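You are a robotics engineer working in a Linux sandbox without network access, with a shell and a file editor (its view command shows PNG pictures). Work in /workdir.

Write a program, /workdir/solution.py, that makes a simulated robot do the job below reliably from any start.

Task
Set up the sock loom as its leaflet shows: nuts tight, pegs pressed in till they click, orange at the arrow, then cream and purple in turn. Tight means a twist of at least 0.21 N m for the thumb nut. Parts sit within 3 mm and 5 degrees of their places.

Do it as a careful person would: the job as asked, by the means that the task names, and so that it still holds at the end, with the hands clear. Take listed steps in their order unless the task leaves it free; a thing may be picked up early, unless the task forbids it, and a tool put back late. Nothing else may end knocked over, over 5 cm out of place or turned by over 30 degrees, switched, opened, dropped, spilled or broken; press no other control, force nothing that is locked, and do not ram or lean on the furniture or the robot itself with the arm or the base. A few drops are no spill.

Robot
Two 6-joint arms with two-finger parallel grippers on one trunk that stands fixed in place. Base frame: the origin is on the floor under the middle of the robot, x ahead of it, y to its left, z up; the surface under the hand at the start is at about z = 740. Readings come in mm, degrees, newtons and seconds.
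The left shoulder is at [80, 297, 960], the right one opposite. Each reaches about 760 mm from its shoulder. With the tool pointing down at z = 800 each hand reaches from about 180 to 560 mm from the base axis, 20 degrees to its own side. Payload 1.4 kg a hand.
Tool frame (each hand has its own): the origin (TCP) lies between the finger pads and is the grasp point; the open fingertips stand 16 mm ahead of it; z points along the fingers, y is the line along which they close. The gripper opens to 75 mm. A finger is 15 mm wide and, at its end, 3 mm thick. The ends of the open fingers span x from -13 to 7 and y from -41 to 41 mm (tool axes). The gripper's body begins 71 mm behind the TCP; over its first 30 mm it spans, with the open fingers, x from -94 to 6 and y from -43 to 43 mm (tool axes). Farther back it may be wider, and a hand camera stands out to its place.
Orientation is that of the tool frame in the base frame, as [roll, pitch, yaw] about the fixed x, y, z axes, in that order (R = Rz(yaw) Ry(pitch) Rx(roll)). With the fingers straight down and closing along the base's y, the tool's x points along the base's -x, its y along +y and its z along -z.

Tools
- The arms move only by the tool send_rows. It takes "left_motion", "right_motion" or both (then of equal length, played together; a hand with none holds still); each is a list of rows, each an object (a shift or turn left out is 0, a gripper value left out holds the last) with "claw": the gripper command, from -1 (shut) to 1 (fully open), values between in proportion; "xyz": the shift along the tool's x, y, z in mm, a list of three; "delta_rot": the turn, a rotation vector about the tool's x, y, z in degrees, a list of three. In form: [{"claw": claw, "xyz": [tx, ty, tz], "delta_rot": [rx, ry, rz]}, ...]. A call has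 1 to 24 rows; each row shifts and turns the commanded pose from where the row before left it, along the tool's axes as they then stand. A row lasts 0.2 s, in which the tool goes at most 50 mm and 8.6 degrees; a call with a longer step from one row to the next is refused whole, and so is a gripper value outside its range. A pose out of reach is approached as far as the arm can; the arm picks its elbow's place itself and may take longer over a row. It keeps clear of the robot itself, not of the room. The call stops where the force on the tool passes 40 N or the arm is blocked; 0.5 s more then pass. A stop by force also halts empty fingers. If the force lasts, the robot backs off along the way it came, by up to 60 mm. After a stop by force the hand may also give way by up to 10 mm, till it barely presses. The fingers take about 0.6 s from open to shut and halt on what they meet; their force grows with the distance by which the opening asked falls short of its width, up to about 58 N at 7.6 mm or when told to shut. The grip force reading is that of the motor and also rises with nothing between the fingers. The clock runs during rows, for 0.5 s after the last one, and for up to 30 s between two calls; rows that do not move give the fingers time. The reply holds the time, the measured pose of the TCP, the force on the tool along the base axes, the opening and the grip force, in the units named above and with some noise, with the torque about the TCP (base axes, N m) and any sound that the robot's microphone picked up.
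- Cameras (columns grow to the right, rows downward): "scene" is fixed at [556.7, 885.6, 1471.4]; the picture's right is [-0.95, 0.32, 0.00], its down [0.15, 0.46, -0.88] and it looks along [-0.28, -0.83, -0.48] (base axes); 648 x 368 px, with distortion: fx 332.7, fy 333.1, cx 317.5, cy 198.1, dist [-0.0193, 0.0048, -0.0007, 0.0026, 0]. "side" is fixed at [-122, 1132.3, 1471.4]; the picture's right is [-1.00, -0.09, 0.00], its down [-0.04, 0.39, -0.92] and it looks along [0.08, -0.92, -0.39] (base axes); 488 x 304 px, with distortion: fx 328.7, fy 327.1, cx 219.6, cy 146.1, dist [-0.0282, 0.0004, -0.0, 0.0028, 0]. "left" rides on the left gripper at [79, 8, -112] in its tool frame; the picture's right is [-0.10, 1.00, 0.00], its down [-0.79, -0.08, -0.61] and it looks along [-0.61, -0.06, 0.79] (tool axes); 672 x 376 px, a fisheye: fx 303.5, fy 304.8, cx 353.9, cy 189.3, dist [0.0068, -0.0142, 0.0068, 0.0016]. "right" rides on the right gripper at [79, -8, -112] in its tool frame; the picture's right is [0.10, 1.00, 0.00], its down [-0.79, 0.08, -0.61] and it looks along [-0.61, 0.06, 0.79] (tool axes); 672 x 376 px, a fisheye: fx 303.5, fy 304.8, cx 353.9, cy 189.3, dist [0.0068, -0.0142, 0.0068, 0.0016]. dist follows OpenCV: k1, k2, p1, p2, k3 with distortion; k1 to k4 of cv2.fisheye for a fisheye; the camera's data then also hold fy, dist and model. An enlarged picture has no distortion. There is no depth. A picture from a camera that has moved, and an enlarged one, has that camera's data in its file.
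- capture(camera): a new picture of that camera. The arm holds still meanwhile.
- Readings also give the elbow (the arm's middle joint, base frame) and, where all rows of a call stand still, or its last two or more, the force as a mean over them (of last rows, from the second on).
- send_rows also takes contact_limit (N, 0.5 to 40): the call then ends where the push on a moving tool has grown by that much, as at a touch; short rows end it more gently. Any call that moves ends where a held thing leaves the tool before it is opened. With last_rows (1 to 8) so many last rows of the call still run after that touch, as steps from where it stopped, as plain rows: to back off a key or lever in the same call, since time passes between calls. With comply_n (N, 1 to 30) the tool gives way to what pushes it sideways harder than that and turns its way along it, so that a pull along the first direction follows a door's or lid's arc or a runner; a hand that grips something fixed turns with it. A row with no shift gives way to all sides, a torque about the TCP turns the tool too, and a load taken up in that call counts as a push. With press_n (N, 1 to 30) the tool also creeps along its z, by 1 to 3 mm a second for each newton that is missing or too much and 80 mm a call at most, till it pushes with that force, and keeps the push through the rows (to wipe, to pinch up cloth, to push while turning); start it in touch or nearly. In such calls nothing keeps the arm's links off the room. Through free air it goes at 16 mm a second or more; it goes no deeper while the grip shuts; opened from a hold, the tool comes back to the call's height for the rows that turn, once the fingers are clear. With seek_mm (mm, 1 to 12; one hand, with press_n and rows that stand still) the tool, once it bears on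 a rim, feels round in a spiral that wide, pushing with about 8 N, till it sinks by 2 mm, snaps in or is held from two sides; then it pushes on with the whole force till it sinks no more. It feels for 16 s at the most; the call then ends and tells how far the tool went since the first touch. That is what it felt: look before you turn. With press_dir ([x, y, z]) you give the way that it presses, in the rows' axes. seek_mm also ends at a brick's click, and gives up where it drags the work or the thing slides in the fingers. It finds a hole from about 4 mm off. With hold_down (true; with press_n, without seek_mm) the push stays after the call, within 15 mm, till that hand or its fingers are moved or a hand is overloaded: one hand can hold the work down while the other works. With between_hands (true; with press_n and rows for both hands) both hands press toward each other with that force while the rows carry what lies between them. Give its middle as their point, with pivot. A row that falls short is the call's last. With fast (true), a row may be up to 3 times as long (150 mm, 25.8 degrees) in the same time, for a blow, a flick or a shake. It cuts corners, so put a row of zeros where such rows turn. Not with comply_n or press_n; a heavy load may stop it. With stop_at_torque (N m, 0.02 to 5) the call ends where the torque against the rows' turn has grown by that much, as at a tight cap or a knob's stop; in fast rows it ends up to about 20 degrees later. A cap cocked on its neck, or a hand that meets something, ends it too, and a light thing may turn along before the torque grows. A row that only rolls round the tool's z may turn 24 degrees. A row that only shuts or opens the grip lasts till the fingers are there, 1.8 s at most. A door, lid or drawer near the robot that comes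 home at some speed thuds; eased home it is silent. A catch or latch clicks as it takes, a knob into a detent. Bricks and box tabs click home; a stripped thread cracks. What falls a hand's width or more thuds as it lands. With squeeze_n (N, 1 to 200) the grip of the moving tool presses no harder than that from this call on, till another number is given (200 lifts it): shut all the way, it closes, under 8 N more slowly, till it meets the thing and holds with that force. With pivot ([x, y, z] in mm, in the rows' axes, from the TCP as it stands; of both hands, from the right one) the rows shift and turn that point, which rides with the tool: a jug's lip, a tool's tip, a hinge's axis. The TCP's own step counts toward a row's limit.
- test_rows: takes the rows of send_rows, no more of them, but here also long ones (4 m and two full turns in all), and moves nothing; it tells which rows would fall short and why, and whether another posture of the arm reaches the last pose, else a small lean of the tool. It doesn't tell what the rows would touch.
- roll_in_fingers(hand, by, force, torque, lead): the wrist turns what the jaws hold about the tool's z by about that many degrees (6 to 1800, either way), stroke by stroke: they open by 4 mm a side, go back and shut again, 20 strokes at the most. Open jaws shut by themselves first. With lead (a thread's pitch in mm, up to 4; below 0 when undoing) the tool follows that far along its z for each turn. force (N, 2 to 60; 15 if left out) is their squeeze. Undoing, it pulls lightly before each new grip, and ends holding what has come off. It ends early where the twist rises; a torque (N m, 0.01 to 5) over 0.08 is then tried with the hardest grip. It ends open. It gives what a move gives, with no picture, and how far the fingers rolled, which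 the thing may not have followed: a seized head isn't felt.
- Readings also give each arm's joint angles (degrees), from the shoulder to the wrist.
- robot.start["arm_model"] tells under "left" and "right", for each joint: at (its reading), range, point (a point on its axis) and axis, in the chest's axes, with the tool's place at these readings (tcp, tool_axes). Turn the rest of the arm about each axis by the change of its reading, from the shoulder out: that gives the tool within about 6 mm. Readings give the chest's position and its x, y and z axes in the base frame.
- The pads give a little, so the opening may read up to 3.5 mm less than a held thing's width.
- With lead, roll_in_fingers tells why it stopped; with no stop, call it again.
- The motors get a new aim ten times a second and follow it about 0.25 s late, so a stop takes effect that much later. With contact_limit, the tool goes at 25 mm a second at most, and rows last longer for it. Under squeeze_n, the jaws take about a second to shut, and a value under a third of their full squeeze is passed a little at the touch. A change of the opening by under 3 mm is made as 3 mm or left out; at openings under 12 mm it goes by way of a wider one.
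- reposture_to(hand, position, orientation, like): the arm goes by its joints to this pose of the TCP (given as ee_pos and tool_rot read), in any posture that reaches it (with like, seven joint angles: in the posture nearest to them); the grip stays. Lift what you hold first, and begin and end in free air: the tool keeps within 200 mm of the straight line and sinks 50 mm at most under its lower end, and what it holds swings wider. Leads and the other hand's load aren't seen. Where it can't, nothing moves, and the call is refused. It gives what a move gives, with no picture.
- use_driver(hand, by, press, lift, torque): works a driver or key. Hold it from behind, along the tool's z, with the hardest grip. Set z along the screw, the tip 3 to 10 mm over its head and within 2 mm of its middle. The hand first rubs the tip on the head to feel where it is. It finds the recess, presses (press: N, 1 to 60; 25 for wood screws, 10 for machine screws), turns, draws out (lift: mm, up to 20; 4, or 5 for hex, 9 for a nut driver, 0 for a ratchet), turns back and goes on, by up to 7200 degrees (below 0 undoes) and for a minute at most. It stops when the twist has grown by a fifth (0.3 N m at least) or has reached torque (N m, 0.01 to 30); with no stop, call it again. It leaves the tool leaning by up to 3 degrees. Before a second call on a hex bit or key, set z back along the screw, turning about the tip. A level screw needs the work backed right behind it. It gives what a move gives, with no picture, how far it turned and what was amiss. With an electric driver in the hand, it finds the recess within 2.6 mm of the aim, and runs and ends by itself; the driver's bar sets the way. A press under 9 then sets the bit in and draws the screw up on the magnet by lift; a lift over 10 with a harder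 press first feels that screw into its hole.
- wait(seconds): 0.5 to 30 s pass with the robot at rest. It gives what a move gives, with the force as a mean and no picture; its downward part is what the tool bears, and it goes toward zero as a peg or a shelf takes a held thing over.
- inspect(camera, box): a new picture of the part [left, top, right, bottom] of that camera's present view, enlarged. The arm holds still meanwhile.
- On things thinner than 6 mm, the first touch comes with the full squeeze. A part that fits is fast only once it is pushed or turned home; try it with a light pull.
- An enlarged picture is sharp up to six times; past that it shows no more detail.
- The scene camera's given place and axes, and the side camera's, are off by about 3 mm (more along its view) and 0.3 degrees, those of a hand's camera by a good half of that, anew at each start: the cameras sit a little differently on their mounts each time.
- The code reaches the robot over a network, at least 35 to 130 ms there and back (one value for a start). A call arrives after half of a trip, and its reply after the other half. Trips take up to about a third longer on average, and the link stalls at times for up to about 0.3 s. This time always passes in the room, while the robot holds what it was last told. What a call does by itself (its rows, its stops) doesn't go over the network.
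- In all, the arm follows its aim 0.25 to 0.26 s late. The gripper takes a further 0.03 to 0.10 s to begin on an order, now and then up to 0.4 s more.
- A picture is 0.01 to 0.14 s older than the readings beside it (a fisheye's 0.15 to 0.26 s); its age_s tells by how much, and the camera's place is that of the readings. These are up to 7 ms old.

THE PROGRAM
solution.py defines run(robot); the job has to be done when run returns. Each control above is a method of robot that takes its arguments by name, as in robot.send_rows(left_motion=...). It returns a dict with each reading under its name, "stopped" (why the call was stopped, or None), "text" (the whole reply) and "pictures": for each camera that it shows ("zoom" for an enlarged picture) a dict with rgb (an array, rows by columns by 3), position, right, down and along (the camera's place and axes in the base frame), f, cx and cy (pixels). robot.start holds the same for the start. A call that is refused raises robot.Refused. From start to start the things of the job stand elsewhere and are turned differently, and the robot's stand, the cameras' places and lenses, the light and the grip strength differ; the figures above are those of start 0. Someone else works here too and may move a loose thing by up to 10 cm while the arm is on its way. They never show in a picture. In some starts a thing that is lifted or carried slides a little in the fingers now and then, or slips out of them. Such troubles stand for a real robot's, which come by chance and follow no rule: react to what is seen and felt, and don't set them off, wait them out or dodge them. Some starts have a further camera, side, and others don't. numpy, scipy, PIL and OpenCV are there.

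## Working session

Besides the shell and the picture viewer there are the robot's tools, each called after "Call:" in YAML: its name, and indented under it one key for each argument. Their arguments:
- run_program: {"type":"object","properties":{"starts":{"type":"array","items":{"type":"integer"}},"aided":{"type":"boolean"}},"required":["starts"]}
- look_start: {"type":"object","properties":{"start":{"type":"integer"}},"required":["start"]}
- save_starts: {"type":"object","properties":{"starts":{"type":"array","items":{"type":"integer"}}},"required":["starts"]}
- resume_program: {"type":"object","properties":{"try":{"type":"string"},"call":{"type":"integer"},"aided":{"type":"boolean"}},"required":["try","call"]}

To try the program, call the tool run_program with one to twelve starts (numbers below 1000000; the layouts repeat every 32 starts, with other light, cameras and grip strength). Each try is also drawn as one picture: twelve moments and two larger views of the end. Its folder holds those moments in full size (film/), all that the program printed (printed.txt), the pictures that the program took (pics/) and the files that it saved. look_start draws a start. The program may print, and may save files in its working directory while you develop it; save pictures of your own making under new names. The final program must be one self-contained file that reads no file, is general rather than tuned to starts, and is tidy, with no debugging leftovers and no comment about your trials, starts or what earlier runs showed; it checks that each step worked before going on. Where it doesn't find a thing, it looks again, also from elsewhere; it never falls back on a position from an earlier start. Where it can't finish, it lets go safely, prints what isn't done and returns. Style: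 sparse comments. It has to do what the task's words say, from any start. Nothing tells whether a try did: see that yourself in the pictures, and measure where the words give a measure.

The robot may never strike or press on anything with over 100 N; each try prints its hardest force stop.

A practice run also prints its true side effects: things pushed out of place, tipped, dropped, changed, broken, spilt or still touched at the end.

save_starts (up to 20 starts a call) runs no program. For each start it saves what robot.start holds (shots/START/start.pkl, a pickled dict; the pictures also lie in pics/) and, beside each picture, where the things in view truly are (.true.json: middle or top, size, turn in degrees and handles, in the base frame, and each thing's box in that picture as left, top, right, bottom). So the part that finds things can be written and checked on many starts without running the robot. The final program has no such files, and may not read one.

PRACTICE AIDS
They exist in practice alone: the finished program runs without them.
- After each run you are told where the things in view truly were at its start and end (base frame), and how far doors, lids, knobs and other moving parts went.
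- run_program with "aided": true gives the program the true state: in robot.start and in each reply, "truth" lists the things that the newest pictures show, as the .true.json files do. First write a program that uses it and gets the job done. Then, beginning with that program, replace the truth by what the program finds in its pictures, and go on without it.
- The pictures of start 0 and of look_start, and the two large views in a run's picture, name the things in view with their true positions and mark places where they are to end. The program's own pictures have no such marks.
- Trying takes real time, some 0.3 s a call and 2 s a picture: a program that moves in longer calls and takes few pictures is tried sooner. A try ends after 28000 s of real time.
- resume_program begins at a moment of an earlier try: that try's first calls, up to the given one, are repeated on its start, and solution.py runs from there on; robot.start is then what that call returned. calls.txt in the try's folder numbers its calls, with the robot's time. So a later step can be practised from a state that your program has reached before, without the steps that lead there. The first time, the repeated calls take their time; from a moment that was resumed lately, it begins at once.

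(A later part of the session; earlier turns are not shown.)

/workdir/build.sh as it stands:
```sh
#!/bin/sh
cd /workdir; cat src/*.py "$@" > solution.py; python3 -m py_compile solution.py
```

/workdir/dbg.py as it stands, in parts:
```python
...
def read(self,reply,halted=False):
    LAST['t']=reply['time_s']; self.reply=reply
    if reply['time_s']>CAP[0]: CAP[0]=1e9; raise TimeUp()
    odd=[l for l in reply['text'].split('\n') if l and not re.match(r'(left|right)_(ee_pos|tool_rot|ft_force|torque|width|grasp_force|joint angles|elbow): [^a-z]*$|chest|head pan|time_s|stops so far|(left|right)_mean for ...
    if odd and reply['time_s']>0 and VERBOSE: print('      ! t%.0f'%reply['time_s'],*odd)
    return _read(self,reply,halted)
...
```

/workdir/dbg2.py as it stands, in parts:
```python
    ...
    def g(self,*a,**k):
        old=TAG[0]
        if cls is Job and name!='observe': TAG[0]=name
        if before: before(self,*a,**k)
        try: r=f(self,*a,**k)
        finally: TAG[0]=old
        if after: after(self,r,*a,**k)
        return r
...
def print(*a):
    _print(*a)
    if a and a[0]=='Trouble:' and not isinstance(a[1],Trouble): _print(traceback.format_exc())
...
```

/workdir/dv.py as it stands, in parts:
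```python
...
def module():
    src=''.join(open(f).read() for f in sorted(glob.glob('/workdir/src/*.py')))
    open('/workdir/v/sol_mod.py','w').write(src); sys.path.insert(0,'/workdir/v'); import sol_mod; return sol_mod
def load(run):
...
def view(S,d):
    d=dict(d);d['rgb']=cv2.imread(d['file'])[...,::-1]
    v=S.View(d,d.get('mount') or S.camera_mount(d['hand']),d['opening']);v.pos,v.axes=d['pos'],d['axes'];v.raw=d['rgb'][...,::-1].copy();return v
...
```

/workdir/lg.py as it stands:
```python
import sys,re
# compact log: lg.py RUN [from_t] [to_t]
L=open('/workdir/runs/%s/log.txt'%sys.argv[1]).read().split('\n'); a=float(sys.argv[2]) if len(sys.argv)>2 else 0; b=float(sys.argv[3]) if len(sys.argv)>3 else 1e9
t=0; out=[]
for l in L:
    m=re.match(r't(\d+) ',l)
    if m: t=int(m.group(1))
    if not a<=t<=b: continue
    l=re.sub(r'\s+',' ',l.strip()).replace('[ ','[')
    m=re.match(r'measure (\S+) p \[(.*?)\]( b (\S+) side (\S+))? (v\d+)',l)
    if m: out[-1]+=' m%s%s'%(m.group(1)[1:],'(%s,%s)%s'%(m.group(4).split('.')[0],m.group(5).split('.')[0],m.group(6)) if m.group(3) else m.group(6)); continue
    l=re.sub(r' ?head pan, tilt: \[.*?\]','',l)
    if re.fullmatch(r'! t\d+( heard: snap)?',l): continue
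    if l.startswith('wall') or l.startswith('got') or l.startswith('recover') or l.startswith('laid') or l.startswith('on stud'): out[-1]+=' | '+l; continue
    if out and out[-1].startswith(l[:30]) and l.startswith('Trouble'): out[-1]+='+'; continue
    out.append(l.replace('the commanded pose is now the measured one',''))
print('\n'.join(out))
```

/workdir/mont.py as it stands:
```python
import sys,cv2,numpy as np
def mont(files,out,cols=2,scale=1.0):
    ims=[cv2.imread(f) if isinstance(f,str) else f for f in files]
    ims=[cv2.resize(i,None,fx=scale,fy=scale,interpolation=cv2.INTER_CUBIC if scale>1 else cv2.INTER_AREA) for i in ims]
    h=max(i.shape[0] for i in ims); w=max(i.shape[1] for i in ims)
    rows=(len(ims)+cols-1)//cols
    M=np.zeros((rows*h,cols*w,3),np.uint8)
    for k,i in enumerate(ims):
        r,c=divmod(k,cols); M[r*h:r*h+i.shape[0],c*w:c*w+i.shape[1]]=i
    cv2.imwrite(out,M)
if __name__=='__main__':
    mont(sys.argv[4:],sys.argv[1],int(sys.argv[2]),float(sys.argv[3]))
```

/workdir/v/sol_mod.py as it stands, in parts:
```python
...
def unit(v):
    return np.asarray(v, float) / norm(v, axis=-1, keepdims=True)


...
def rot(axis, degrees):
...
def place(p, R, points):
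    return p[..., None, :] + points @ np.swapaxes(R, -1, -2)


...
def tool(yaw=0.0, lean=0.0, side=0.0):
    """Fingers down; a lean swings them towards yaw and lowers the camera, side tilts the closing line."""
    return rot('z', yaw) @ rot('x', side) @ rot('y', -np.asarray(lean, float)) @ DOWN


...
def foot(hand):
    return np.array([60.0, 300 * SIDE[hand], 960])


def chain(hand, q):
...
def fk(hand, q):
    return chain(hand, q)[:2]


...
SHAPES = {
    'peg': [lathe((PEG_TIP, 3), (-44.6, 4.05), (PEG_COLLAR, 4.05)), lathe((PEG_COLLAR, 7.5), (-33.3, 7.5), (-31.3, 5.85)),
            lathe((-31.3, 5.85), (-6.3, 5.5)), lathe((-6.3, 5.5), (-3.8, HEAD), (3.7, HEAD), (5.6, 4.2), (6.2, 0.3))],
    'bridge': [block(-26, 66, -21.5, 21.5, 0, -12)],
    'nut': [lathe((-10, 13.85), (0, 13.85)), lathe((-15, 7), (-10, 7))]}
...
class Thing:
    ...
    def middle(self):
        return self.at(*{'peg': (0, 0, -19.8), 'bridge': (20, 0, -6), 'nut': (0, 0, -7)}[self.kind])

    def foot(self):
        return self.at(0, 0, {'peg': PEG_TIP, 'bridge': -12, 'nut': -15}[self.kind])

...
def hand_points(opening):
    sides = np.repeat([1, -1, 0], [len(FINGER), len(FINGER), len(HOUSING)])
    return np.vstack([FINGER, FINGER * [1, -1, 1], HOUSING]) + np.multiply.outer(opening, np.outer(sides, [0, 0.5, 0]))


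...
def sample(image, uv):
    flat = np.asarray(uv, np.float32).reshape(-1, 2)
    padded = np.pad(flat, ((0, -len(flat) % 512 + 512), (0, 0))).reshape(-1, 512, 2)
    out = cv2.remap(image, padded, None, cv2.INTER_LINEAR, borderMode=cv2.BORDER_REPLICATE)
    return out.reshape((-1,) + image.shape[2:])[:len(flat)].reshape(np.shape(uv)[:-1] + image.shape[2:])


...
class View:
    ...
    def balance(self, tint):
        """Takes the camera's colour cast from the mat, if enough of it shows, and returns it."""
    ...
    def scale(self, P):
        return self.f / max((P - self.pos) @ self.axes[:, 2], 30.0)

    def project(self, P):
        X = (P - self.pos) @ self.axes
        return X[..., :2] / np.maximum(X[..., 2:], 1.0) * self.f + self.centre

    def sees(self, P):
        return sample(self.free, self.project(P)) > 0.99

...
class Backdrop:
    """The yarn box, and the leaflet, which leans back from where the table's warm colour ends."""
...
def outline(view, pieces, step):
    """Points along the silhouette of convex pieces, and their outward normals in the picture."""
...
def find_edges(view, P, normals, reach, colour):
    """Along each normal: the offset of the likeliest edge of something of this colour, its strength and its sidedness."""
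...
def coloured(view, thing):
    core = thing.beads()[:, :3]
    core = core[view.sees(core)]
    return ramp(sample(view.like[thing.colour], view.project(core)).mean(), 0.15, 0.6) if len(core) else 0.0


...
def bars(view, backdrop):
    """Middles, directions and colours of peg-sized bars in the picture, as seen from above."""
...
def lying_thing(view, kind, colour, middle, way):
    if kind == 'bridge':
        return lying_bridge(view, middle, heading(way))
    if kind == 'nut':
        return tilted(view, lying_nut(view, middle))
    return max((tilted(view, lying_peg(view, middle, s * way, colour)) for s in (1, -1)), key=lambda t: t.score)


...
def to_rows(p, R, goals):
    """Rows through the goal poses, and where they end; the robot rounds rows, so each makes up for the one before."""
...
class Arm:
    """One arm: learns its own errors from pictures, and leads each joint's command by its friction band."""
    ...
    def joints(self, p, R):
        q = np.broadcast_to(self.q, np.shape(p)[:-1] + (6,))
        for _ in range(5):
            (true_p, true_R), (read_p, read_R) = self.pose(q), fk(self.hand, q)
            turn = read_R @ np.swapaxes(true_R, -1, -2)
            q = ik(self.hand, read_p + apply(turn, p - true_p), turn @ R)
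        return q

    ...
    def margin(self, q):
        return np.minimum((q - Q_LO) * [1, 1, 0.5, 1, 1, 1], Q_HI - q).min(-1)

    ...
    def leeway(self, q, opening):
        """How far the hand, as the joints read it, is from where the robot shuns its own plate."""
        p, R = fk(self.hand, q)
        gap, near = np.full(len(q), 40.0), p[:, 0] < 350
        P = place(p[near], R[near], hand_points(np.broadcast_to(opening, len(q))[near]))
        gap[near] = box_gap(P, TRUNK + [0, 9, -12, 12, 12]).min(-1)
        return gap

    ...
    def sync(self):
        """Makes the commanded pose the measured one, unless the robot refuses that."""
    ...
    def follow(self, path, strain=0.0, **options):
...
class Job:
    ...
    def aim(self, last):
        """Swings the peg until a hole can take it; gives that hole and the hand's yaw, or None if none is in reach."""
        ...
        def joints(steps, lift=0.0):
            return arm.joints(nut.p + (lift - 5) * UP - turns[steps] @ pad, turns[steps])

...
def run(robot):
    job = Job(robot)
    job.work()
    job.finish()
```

```bash
cd /workdir && cat > t24.py <<'E'
import dv,numpy as np,cv2,sys
from mont import mont
S=dv.module()
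from sol_mod import *
np.set_printoptions(precision=2,suppress=True,linewidth=170)
ims=[]
def crop(run,ids,c,col,r=70):
    V=dv.load(run)
    for i in ids:
        d=V[i]; v=dv.view(S,d); v.balance(d['tint']); uv=v.project(c).astype(int); w=int(r*v.scale(c))
        a=np.hstack([cv2.getRectSubPix(x,(2*w,2*w),tuple(map(float,uv))) for x in (v.raw,(np.dstack([v.like[col]]*3)*255).astype(np.uint8))])
        a=cv2.resize(a,(400,200)); cv2.putText(a,'%s %d'%(run[9:],i),(2,15),0,.5,(0,0,255),1); ims.append(a)
        rgb=sample(v.rgb,v.project(c)); l=np.log(rgb+8); print(run,i,rgb,'hue',l[::2]-l[1]-d['tint'],'tint',d['tint'],'el %.2f'%unit(v.pos-c)[2])
crop('034_start67',(16,18,30,49),np.array([-211,310,753.]),'brown')
V=dv.load('034_start134'); c=np.array([160,-328,747.])
ids=[d['n'] for d in V if d['holes']>=0 and (d['n']<24 or d['n']>180) and unit(d['pos']-c)[2]>.6 and dv.view(S,d).sees(c)]
print(ids); crop('034_start134',ids[:8],c,'cream',45)
mont(ims,'v/a.png',3,.9)
E
python3 t24.py; sed -n 28,72p runs/034_start134/log.txt | cut -c1-200 | awk '!s[substr($0,1,14)]++'
```

```text
034_start67 16 [53.26 30.73 22.08] hue [ 0.46 -0.25] tint [0. 0.] el 0.96
034_start67 18 [49.21 27.48 19.02] hue [ 0.48 -0.27] tint [0. 0.] el 0.99
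034_start67 30 [55.21 29.9  21.45] hue [ 0.51 -0.25] tint [0. 0.] el 0.97
034_start67 49 [93.96 53.53 39.3 ] hue [ 0.51 -0.26] tint [0. 0.] el 0.97
[4, 9, 11, 13, 182, 184, 185, 186, 203, 205, 222, 224, 240, 242]
034_start134 4 [182.56 182.04 162.05] hue [ 0.05 -0.15] tint [-0.05  0.04] el 0.79
034_start134 9 [184.39 185.11 163.03] hue [ 0.03 -0.15] tint [-0.04  0.03] el 0.95
034_start134 11 [79.75 77.48 62.11] hue [ 0.06 -0.22] tint [-0.04  0.02] el 0.96
034_start134 13 [171.09 171.2  150.61] hue [ 0.04 -0.15] tint [-0.04  0.03] el 0.88
034_start134 182 [137.8  130.89 105.77] hue [ 0.09 -0.23] tint [-0.04  0.03] el 1.00
034_start134 184 [89.35 86.51 69.7 ] hue [ 0.07 -0.23] tint [-0.04  0.03] el 0.81
034_start134 185 [85.72 83.37 68.72] hue [ 0.07 -0.21] tint [-0.04  0.04] el 0.88
034_start134 186 [208.88 210.26 191.02] hue [ 0.04 -0.13] tint [-0.04  0.03] el 0.93
Trouble: the arm fell short of its aim
t253 PICK right brown [-126.6 -161.2  756.6] h99 e-0 s0.81 yaw -81 lean 10 side -0 open 60 w 43 cost 4.6 d0.7  v32
      ! t254 right hand out of reach, approached as far as the arm can: row 1 (row 1: the arm would meet the robot's body; short by 4.0 mm and 8.0 degrees)
Trouble: the pose is out of reach
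   recover t254 [-167.8 -186.7  811.6] w 59.6 v32 
t259 PICK right brown [-126.6 -161.2  756.6] h99 e-0 s0.81 yaw -81 lean -5 side -0 open 60 w 43 cost 16.7 d0.7  v32
      ! t261 right hand out of reach, approached as far as the arm can: row 1 (row 1: the arm would meet the robot's body; short by 11.0 mm and 6.0 degrees)
   recover t261 [-167.6 -187.6  811.6] w 59.6 v32 
t266 CARRY right brown [-126.6 -161.2  756.6] h99 e-0 s0.81 yaw 99 lean 10 side 0 open 60 w 43 cost 2.2 d0.7  v32
      ! t275 right hand out of reach, approached as far as the arm can: row 16 (row 16: joint 6 at its end (1 is at the shoulder); short by 5.0 mm and 7.0 degrees)
   recover t276 [-142.8 -208.9  851.8] w 59.6 v32 
t295 CARRY right brown [-129.1 -161.2  755.6] h99 e-3 s0.61 yaw 99 lean 7 side 0 open 60 w 43 cost 2.3 d0.7  v36
   got w 42.5 p [-11.2   0.2   8. ] 
   laid yaw -60 lean 10 side 1 [-141.2 -133.2  805.9]
t344 PICK right brown [-126.4 -162.9  756.4] h-60 e-0 s0.95 yaw 120 lean 20 side 0 open 51 w 43 cost 0.3 d2.2  v39
      ! t350 right hand out of reach, approached as far as the arm can: row 12 (row 12: the arm would meet the robot's body; short by 4.0 mm and 8.0 degrees)
   recover t350 [-175.7 -158.1  872.6] w 50.7 v39 
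t355 PICK right brown [-126.4 -162.9  756.4] h-60 e-0 s0.95 yaw 120 lean 15 side 0 open 60 w 43 cost 8.0 d2.2  v39
      ! t357 right hand out of reach, approached as far as the arm can: row 1 (row 1: the arm would meet the robot's body; short by 37.0 mm and 7.0 degrees)
```

View /workdir/v/a.png

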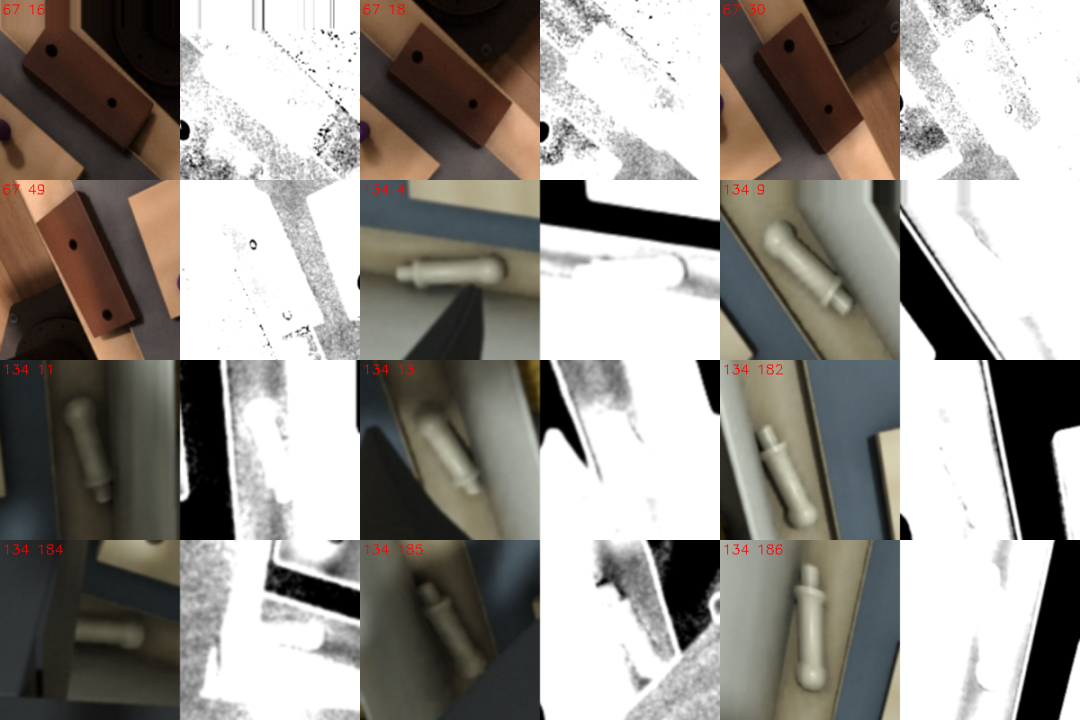

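```bash
cd /workdir && sed -n 12,28p runs/034_start134/log.txt | cut -c1-230; grep -h "out of reach, app" runs/03[234]_*/log.txt | sed 's/.*(row [0-9]*: //; s/; short.*//' | sort | uniq -c; grep -l "robot's body" runs/03[234]_*/log.txt; grep -n " 25[0-9]\.\| 24[0-9]\.\| 35[0-9]\." runs/034_start134/calls.txt | cut -c1-160 | head -5
cat > t25.py <<'E'
import dv,numpy as np,cv2,sys
S=dv.module()
from sol_mod import *
np.set_printoptions(precision=1,suppress=True,linewidth=170)
V=dv.load('034_start134'); c=np.array([160,-328,747.])
for i in (9,11,182,186,203,205,222,224,240,242):
    d=V[i]; v=dv.view(S,d); v.balance(d['tint']); b=Backdrop(); b.foot=185
    G=[g for g in bars(v,b) if norm((g[0]-c)[:2])<25]
    T=[lying_thing(v,'peg',g[2],g[0],g[1]) for g in G]
    t=lying_thing(v,'peg','cream',c,rot('z',-78)[:,0])
    print(i,d['holes'],'bars',len(list(bars(v,b))),[(t.middle().round().tolist(),round(float(t.score),2),round(float(t.seen),2)) for t in T],'direct',t.middle(),'%.2f %.2f'%(t.score,t.seen))
E
python3 t25.py
```

```text
   rails [(759.3, 759.8)]
   on stud yaw 89 lean 11 side -5 t195
t195 CARRY right brown [ 111.  -132.6  756.4] h71 e-0 s0.74 yaw 71 lean 10 side -0 open 60 w 43 cost 2.2 d0.7  v29
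   got w 42.9 p [-6.8 -1.1  6.6] 
   laid yaw 100 lean 10 side -1 [-118.7 -189.   807.3]
t241 PICK right brown [-126.6 -161.2  756.6] h99 e-0 s0.81 yaw -81 lean 20 side -0 open 60 w 43 cost 0.2 d0.7  v32
      ! t247 right hand out of reach, approached as far as the arm can: row 11 (row 11: the arm would meet the robot's body; short by 3.0 mm and 6.0 degrees)
Trouble: the pose is out of reach
   recover t248 [-168.  -187.8  811.2] w 59.6 v32 
      ! t249 right hand out of reach, approached as far as the arm can: row 1 (row 1: the arm would meet the robot's body; short by 14.0 mm and 2.0 degrees)
Trouble: the pose is out of reach
   recover t249 [-168.4 -187.9  810.8] w 59.6 v32 
Trouble: the arm fell short of its aim
   recover t251 [-168.4 -187.8  810.8] w 59.6 v32 
Trouble: the arm fell short of its aim
   recover t252 [-168.4 -187.8  810.8] w 59.6 v32 
Trouble: the arm fell short of its aim
      2 joint 6 at its end (1 is at the shoulder)
      8 the arm can't take that pose from this posture
      6 the arm would meet the robot's body
runs/034_start134/log.txt
127:127 241.3 s send_rows
128:128 241.4 s inspect
129:129 243.8 s reposture_to
130:130 246.7 s send_rows
131:131 247.5 s reposture_to
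9 6 bars 22 [([160.0, -328.0, 747.0], 0.43, 1.0), ([154.0, -346.0, 747.0], 0.25, 1.0)] direct [ 160.2 -326.9  748.7] 0.56 1.00
11 6 bars 22 [([160.0, -328.0, 747.0], 0.73, 1.0), ([166.0, -311.0, 747.0], 0.31, 1.0), ([155.0, -345.0, 747.0], 0.32, 1.0)] direct [ 159.9 -328.2  747. ] 0.74 1.00
182 0 bars 22 [([164.0, -319.0, 747.0], 0.35, 1.0), ([164.0, -311.0, 747.0], 0.37, 1.0), ([165.0, -352.0, 747.0], 0.32, 1.0)] direct [ 160.5 -326.6  747. ] 0.28 1.00
186 8 bars 22 [([161.0, -328.0, 747.0], 0.58, 1.0), ([148.0, -326.0, 747.0], 0.34, 1.0), ([155.0, -347.0, 747.0], 0.19, 1.0), ([172.0, -306.0, 747.0], 0.29, 1.0)] direct [ 161.  -328.1  747. ] 0.58 1.00
203 4 bars 22 [([160.0, -327.0, 747.0], 0.44, 1.0), ([155.0, -351.0, 747.0], 0.23, 1.0)] direct [ 160.9 -327.1  747. ] 0.54 1.00
205 7 bars 22 [([160.0, -328.0, 746.0], 0.59, 1.0), ([157.0, -314.0, 752.0], 0.29, 1.0)] direct [ 160.2 -328.3  746.5] 0.59 1.00
222 4 bars 22 [([159.0, -328.0, 747.0], 0.48, 0.79), ([144.0, -343.0, 753.0], 0.38, 1.0)] direct [ 161.2 -327.   746.9] 0.56 0.70
224 6 bars 22 [([160.0, -328.0, 747.0], 0.49, 1.0), ([157.0, -318.0, 747.0], 0.31, 1.0), ([157.0, -345.0, 747.0], 0.22, 1.0), ([165.0, -349.0, 747.0], 0.29, 1.0)] direct [ 159.9 -328.   746.6] 0.48 1.00
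240 5 bars 22 [([165.0, -344.0, 747.0], 0.45, 1.0), ([166.0, -346.0, 747.0], 0.31, 1.0)] direct [ 159.5 -327.8  747.1] 0.50 0.72
242 7 bars 22 [([161.0, -328.0, 747.0], 0.49, 1.0), ([149.0, -329.0, 747.0], 0.38, 1.0)] direct [ 160.9 -327.8  746.9] 0.50 1.00
```

```bash
cd /workdir && cat > t26.py <<'E'
import dv,numpy as np,cv2,sys
from mont import mont
S=dv.module()
from sol_mod import *
np.set_printoptions(precision=1,suppress=True,linewidth=170)
V=dv.load('034_start134'); c=np.array([160,-328,747.]); ims=[]
for i in (9,182,186,203,224,242):
    d=V[i]; v=dv.view(S,d); v.balance(d['tint'])
    t=lying_thing(v,'peg','cream',c,rot('z',-78)[:,0]); sc=v.scale(c)
    P,n=outline(v,[place(t.p,t.R,s) for s in SHAPES['peg']],max(1.5,1.2*sc))
    off,st,_=find_edges(v,P,n,max(2,.8*sc),'cream')
    uv=v.project(c); w=int(35*sc); k=330/(2*w)
    a=cv2.resize(cv2.getRectSubPix(v.raw,(2*w,2*w),tuple(map(float,uv))),(330,330),interpolation=cv2.INTER_CUBIC)
    for q,o,s,nn in zip(v.project(P),off,st,n):
        cv2.circle(a,tuple(((q-uv+w)*k).astype(int)),1,(255,0,0),-1); cv2.circle(a,tuple(((q+o*nn-uv+w)*k).astype(int)),1,(0,int(255*s),int(255*(1-s))),-1)
    cv2.putText(a,'%d s%.2f col%.2f sc%.1f'%(i,t.score,coloured(v,t),sc),(2,15),0,.5,(0,0,255),1); ims.append(a)
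mont(ims,'v/a.png',3,1)
E
python3 t26.py; python3 - <<'E'
import dv,numpy as np
S=dv.module()
from sol_mod import *
np.set_printoptions(precision=1,suppress=True,linewidth=170)
V=dv.load('034_start134'); d=V[31]; print(d['q'],d['tool'][0])
class R: start=None
a=Arm.__new__(Arm); a.hand='right'; a.errors=d['errors']; a.slop=np.zeros(6); a.q=d['q']
for p,R_ in (([-168.4,-187.9,810.8],tool(-75,20)),([-135,-182,803],tool(-81,20)),([-175.7,-158.1,872.6],tool(20,12))):
    q=a.joints(np.array(p),R_); P,Rr,piv,_,_=chain('right',q); H=place(P,Rr,hand_points(60.)); print(q,P,[x.round() for x in piv[1:5]],'min x',H[H[:,0].argmin()],a.leeway(q[None],60.))
E
```

```text
[  9.7  -3.7 149.4  29.4  79.5 -86.4] [-118.7 -189.   807.3]
[ 14.  -16.5 158.   34.2 109.8  92.9] [ 224.2 -274.6  814.4] [array([  79., -295.,  960.]), array([   7., -313., 1213.]), array([ 200., -265., 1059.]), array([ 206., -264.,  985.])] min x [ 164.2 -262.   859.1] [-2.9]
[ 13.3  -4.7 151.6  30.7 109.8  98.5] [ 257.6 -269.2  806. ] [array([  79., -295.,  960.]), array([  59., -300., 1223.]), array([ 238., -258., 1051.]), array([ 241., -257.,  977.])] min x [ 199.3 -250.6  851. ] [30.3]
[ 19.6 -27.7 148.3  43.   89.4   3.8] [ 213.1 -240.5  877.6] [array([  79., -293.,  960.]), array([ -37., -334., 1194.]), array([ 191., -253., 1121.]), array([ 210., -246., 1050.])] min x [  82.8 -260.2  972.4] [32.]
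```

View /workdir/v/a.png

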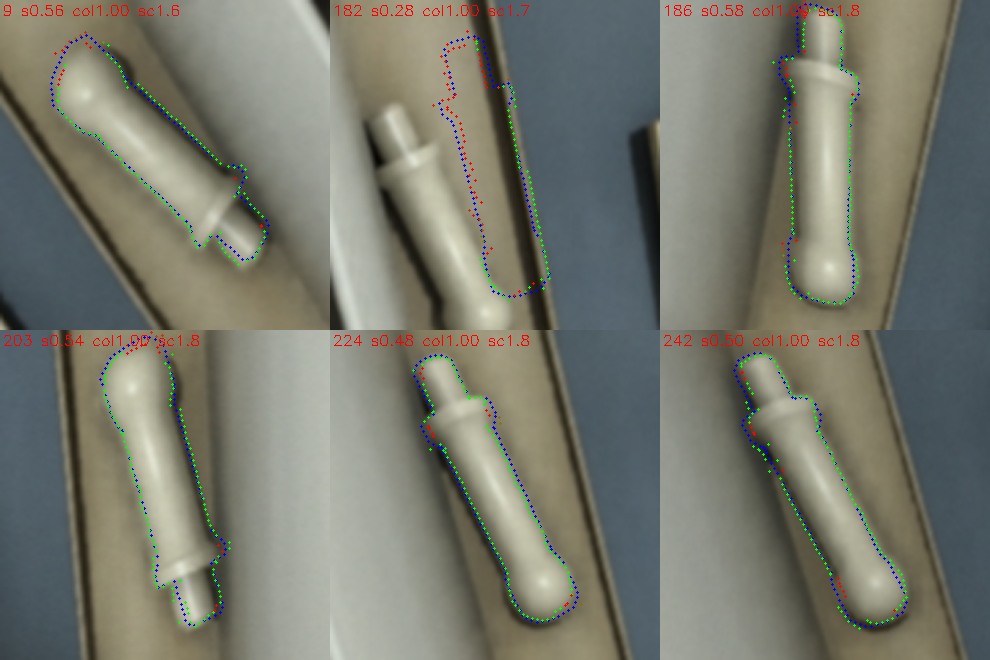

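```bash
cd /workdir
cat > x21.py <<'E'
def run(robot):
    job=Job(robot); rng=np.random.default_rng(int(abs(robot.start['left_ee_pos'][0])*10)); out=[]
    for arm in job.arms:
        arm.sync(); h=arm.hand
        arm.follow([np.array([10.,-10,130,60,90,0])]); arm.sync()
        n=0
        while n<260:
            q=rng.uniform((-50,-45,115,0,60,-110),(75,10,170,0,120,110)); q[3]=180-q[1]-q[2]+rng.uniform(-35,30)
            if arm.margin(q)<3: continue
            p,R=fk(h,q); P=place(p,R,hand_points(75.)); d=norm(P[:,:2]-foot(h)[:2],axis=1).min()
            if arm.leeway(q[None],75.)[0]<3 or not 20<d<130 or not 765<p[2]<950: continue
            rows,_=to_rows(*arm.aim,(p[None],R[None])); n+=1
            try: t=robot.test_rows(**{h+'_motion':rows})['text']
            except robot.Refused as e: t='REFUSED '+str(e)
            out.append((h,q,t))
    pickle.dump(out,open('probe.pkl','wb'))
    arm=job.arms[1]
    def say(tag): print(tag,arm.motor,'cmd',arm.cmd,'aim',arm.aim[0],'is',fk('right',arm.motor)[0])
    def rep(q):
        p,R=fk('right',q)
        try: r=robot.reposture_to(hand='right',position=p.tolist(),orientation=Rotation.from_matrix(R).as_euler('xyz',degrees=True).tolist()); arm.cmd,arm.aim=q,(p,R); arm.read(r); return True
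        except robot.Refused as e: print('refused',e); return False
    for k in range(2):
        a=np.array([10,-14,148,40,80,-86.]); arm.follow([np.array([10.,-10,130,60,90,-86]),a]); say('start')
        try: arm.follow([np.array([13,-14,150,42,110,98.])])
        except Trouble as e: print('T',e)
        say('after')
        if k==0:
            for t in (0,0.1,0.3,0.6,1):
                if rep(arm.motor+t*(a-arm.motor)): say('rep %g'%t); break
        else:
            for _ in range(2):
                r=robot.send_rows(right_motion=[{}]*3); arm.read(r); say('zero')
            print(robot.test_rows(right_motion=[{}])['text'])
E
./build.sh dbg.py dbg2.py x21.py; for s in 64 43 44 46 133 134 72 111 103 74; do python3 lg.py 034_start$s | grep -B2 "^Trouble.*left the tool" | grep -v "^! t\|^--" | sed 's/stopped in //; s/: the held thing left the tool;//' | cut -c1-150 | sed "s/^/$s /"; done | head -32
```

```text
64 Trouble: row 13 (right hand)  | recover t1786 [-82.5 -156.5 780.3] w 0.0 v126
44 t259 PICK right brass [-92.9 25.8 759. ] h0 e-0 s0.94 yaw -90 lean 10 side -0 open 45 w 27 cost 0.0 d0.7 v36 | got w 27.3 p [-0.1 0.2 5.2]
44 Trouble: row 6 (right hand)  | recover t290 [-91.9 27.8 801.9] w 0.0 v37
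46 swipe to 30.0 from 85 | wall [-107.9 269.5 806.7] yaw -90 lean 45 side 0 gain -55 n 13
46 Trouble: row 4 (left hand)  | recover t913 [-58. 329.1 821.6] w 0.0 v44
46 swipe to 45.0 from 90 | wall [-108.7 267.6 806.8] yaw -90 lean 55 side 0 gain -45 n 11
46 Trouble: row 6 (left hand)  | recover t1305 [-30. 296.3 830.4] w 0.0 v78
133 t625 PICK left brass [-122.9 39.3 759.5] h-0 e1 s0.93 yaw 15 lean 25 side -0 open 45 w 27 cost 0.4 d0.7 v49 | got w 26.8 p [-0.5 -0.1 6.8] m.96v50
133 Trouble: row 6 (left hand)  | recover t658 [-21.1 150.8 822.3] w 0.0 v51
133 Trouble: row 7 (left hand)  | recover t706 [-67.3 101.8 785.4] w 0.9 v56
133 t727 PICK left brass [-66.6 88.2 760.9] h-2 e-15 s0.82 yaw 2 lean 20 side -12 open 45 w 27 cost 4.5 d0.7 v60 | got w 26.7 p [0. 0.6 4.3] replanned yaw
133 Trouble: row 8 (left hand)  | recover t753 [-64.2 89.5 784.3] w 0.0 v61
133 Trouble: the peg is not to be made out in the fingers | recover t1437 [-45.6 -264.5 830.4] w 13.1 v99
133 Trouble: row 9 (right hand)  | recover t1458 [-161.9 -12.9 775.3] w 0.0 v100
72 t262 PICK left brown [-173.6 135.8 759.2] h2 e0 s0.77 yaw 2 lean 31 side 14 open 51 w 43 cost 5.4 d0.7 v37 | got w 43.0 p [-8.5 0.3 12.2] m.51v38 m.95
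72 Trouble: row 15 (left hand)  | recover t295 [-25.3 181.5 848.2] w 0.0 v40
72 t1643 CARRY left purple [3. 244.1 757.9] h176 e3 s0.78 yaw -86 lean 25 side 3 open 59 w 51 cost 4.3 d0.7 v112 | got w 9.4 p [-21.9 0.3 20.6] b 110.0 s
72 Trouble: row 4 (left hand)  | recover t1676 [-0.8 237.5 784. ] w 0.0 v114
111 t566 tighten [0. -173. 785.]
111 Trouble: row 14 (right hand)  | recover t589 [17.3 -164.8 791.8] w 0.0 v44
111 t606 tighten [0. -173. 785.]
111 Trouble: row 14 (right hand)  | recover t624 [16.3 -163.9 792.6] w 0.2 v48
111 t642 tighten [0. -173. 785.]
111 Trouble: row 14 (right hand)  | recover t661 [17.5 -164.8 792.1] w 0.0 v52
```

Call:
run_program:
  starts: [6,11]

```text
start 6: the program ran to its end; ended at 63 s after 536 calls; force stops 0; side effects: none; picture: runs/035_start6/film.png
truly, at the start (base frame, mm): loom bridge middle [255.0, 62.0, 757.0], turned -90.0 degrees; loom bridge middle [501.0, -222.0, 757.0], turned -108.0 degrees; thumb nut middle [265.0, -50.0, 758.0], turned -90.0 degrees; thumb nut middle [252.0, -146.0, 758.0], turned -43.0 degrees; loom peg middle [361.0, 340.0, 747.0], turned 79.0 degrees; loom peg middle [382.0, -547.0, 747.0], turned -65.0 degrees; loom peg middle [210.0, 213.0, 758.0], turned -166.0 degrees; loom peg middle [245.0, -365.0, 779.0], turned -90.0 degrees; loom peg middle [287.0, 303.0, 758.0], turned -9.0 degrees; loom peg middle [241.0, -535.0, 747.0], turned 89.0 degrees; loom peg middle [313.0, 185.0, 779.0], turned -90.0 degrees; loom peg middle [306.0, -335.0, 758.0], turned -90.0 degrees; loom peg middle [381.0, 185.0, 779.0], turned -90.0 degrees; loom peg middle [381.0, -365.0, 779.0], turned -90.0 degrees; loom peg middle [466.0, 296.0, 758.0], turned -105.0 degrees; loom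 peg middle [430.0, -483.0, 758.0], turned -112.0 degrees
truly, at the end (base frame, mm): loom bridge middle [255.0, 62.0, 757.0], turned -90.0 degrees; loom bridge middle [501.0, -222.0, 757.0], turned -108.0 degrees; thumb nut middle [265.0, -50.0, 758.0], turned -90.0 degrees; thumb nut middle [252.0, -146.0, 758.0], turned -43.0 degrees; loom peg middle [361.0, 340.0, 747.0], turned 79.0 degrees; loom peg middle [382.0, -547.0, 747.0], turned -65.0 degrees; loom peg middle [210.0, 213.0, 758.0], turned -166.0 degrees; loom peg middle [245.0, -365.0, 779.0], turned -90.0 degrees; loom peg middle [287.0, 303.0, 758.0], turned -9.0 degrees; loom peg middle [241.0, -535.0, 747.0], turned 89.0 degrees; loom peg middle [313.0, 185.0, 779.0], turned -90.0 degrees; loom peg middle [306.0, -335.0, 758.0], turned -90.0 degrees; loom peg middle [381.0, 185.0, 779.0], turned -90.0 degrees; loom peg middle [381.0, -365.0, 779.0], turned -90.0 degrees; loom peg middle [466.0, 296.0, 758.0], turned -105.0 degrees; loom peg middle [430.0, -483.0, 758.0], turned -112.0 degrees

start 11: the program ran to its end; ended at 52 s after 536 calls; force stops 0; side effects: none; picture: runs/035_start11/film.png
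truly, at the start (base frame, mm): loom bridge middle [247.0, 46.0, 757.0], turned 39.0 degrees; loom bridge middle [494.0, -269.0, 757.0], turned -84.0 degrees; thumb nut middle [265.0, -100.0, 758.0], turned -90.0 degrees; thumb nut middle [292.0, -153.0, 758.0], turned 123.0 degrees; loom peg middle [375.0, 218.0, 758.0], turned 63.0 degrees; loom peg middle [362.0, -529.0, 758.0], turned -95.0 degrees; loom peg middle [210.0, 114.0, 758.0], turned -21.0 degrees; loom peg middle [305.0, -328.0, 758.0], turned -155.0 degrees; loom peg middle [275.0, 291.0, 747.0], turned -81.0 degrees; loom peg middle [182.0, -447.0, 753.0], turned 140.0 degrees; loom peg middle [343.0, 99.0, 758.0], turned -95.0 degrees; loom peg middle [336.0, -373.0, 758.0], turned -119.0 degrees; loom peg middle [390.0, 95.0, 758.0], turned 54.0 degrees; loom peg middle [381.0, -415.0, 779.0], turned -90.0 degrees; loom peg middle [477.0, 243.0, 758.0], turned 1.0 degrees; loom peg middle [419.0, -546.0, 757.0], turned 22.0 degrees
truly, at the end (base frame, mm): loom bridge middle [247.0, 46.0, 757.0], turned 39.0 degrees; loom bridge middle [494.0, -269.0, 757.0], turned -84.0 degrees; thumb nut middle [265.0, -100.0, 758.0], turned -90.0 degrees; thumb nut middle [292.0, -153.0, 758.0], turned 123.0 degrees; loom peg middle [375.0, 218.0, 758.0], turned 63.0 degrees; loom peg middle [362.0, -529.0, 758.0], turned -95.0 degrees; loom peg middle [210.0, 114.0, 758.0], turned -21.0 degrees; loom peg middle [305.0, -328.0, 758.0], turned -155.0 degrees; loom peg middle [275.0, 291.0, 747.0], turned -81.0 degrees; loom peg middle [182.0, -447.0, 753.0], turned 140.0 degrees; loom peg middle [343.0, 99.0, 758.0], turned -95.0 degrees; loom peg middle [336.0, -373.0, 758.0], turned -119.0 degrees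; loom peg middle [390.0, 95.0, 758.0], turned 54.0 degrees; loom peg middle [381.0, -415.0, 779.0], turned -90.0 degrees; loom peg middle [477.0, 243.0, 758.0], turned 1.0 degrees; loom peg middle [419.0, -546.0, 757.0], turned 22.0 degrees
```

```bash
cd /workdir && ls && ls runs | tail -30 && wc -l src/*.py && cat x21.py && cat build.sh
```

```text
__pycache__
an1.py
an2.py
an3.py
arm0.py
build.sh
cal0.py
dbg.py
dbg2.py
ds.py
dv.py
f1.py
f2.py
f3.py
f4.py
f5.py
f6.py
f7.py
f8.py
kin.py
lg.py
mont.py
old
ortho.py
p1.py
p2.py
p3.py
p4.py
ph.py
pics
pk.py
pl.py
runs
shots
solution.py
src
start0
t1.py
t10.py
t11.py
t12.py
t13.py
t14.py
t15.py
t16.py
t17.py
t18.py
t19.py
t2.py
t20.py
t21.py
t22.py
t23.py
t24.py
t25.py
t26.py
t3.py
t4.py
t5.py
t6.py
t7.py
t8.py
t9.py
truth.py
v
vw.py
x10.py
x11.py
x12.py
x13.py
x14.py
x20.py
x21.py
x7.py
x8.py
x9.py
xc.py
xl.py
032_start41
032_start42
032_start45
032_start47
033_start101
033_start102
033_start105
033_start15
033_start41
033_start5
033_start6
033_start69
033_start70
033_start73
033_start79
033_start9
034_start103
034_start111
034_start133
034_start134
034_start137
034_start43
034_start44
034_start46
034_start64
034_start67
034_start72
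034_start74
035_start11
035_start6
  145 src/a_kin.py
  159 src/b_world.py
  177 src/c_view.py
  264 src/d_find.py
  370 src/e_arm.py
  229 src/f_plan.py
  636 src/g_job.py
 1980 total
def run(robot):
    job=Job(robot); rng=np.random.default_rng(int(abs(robot.start['left_ee_pos'][0])*10)); out=[]
    for arm in job.arms:
        arm.sync(); h=arm.hand
        arm.follow([np.array([10.,-10,130,60,90,0])]); arm.sync()
        n=0
        while n<260:
            q=rng.uniform((-50,-45,115,0,60,-110),(75,10,170,0,120,110)); q[3]=180-q[1]-q[2]+rng.uniform(-35,30)
            if arm.margin(q)<3: continue
            p,R=fk(h,q); P=place(p,R,hand_points(75.)); d=norm(P[:,:2]-foot(h)[:2],axis=1).min()
            if arm.leeway(q[None],75.)[0]<3 or not 20<d<130 or not 765<p[2]<950: continue
            rows,_=to_rows(*arm.aim,(p[None],R[None])); n+=1
            try: t=robot.test_rows(**{h+'_motion':rows})['text']
            except robot.Refused as e: t='REFUSED '+str(e)
            out.append((h,q,t))
    pickle.dump(out,open('probe.pkl','wb'))
    arm=job.arms[1]
    def say(tag): print(tag,arm.motor,'cmd',arm.cmd,'aim',arm.aim[0],'is',fk('right',arm.motor)[0])
    def rep(q):
        p,R=fk('right',q)
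        try: r=robot.reposture_to(hand='right',position=p.tolist(),orientation=Rotation.from_matrix(R).as_euler('xyz',degrees=True).tolist()); arm.cmd,arm.aim=q,(p,R); arm.read(r); return True
        except robot.Refused as e: print('refused',e); return False
    for k in range(2):
        a=np.array([10,-14,148,40,80,-86.]); arm.follow([np.array([10.,-10,130,60,90,-86]),a]); say('start')
        try: arm.follow([np.array([13,-14,150,42,110,98.])])
        except Trouble as e: print('T',e)
        say('after')
        if k==0:
            for t in (0,0.1,0.3,0.6,1):
                if rep(arm.motor+t*(a-arm.motor)): say('rep %g'%t); break
        else:
            for _ in range(2):
                r=robot.send_rows(right_motion=[{}]*3); arm.read(r); say('zero')
            print(robot.test_rows(right_motion=[{}])['text'])
#!/bin/sh
cd /workdir; cat src/*.py "$@" > solution.py; python3 -m py_compile solution.py
```

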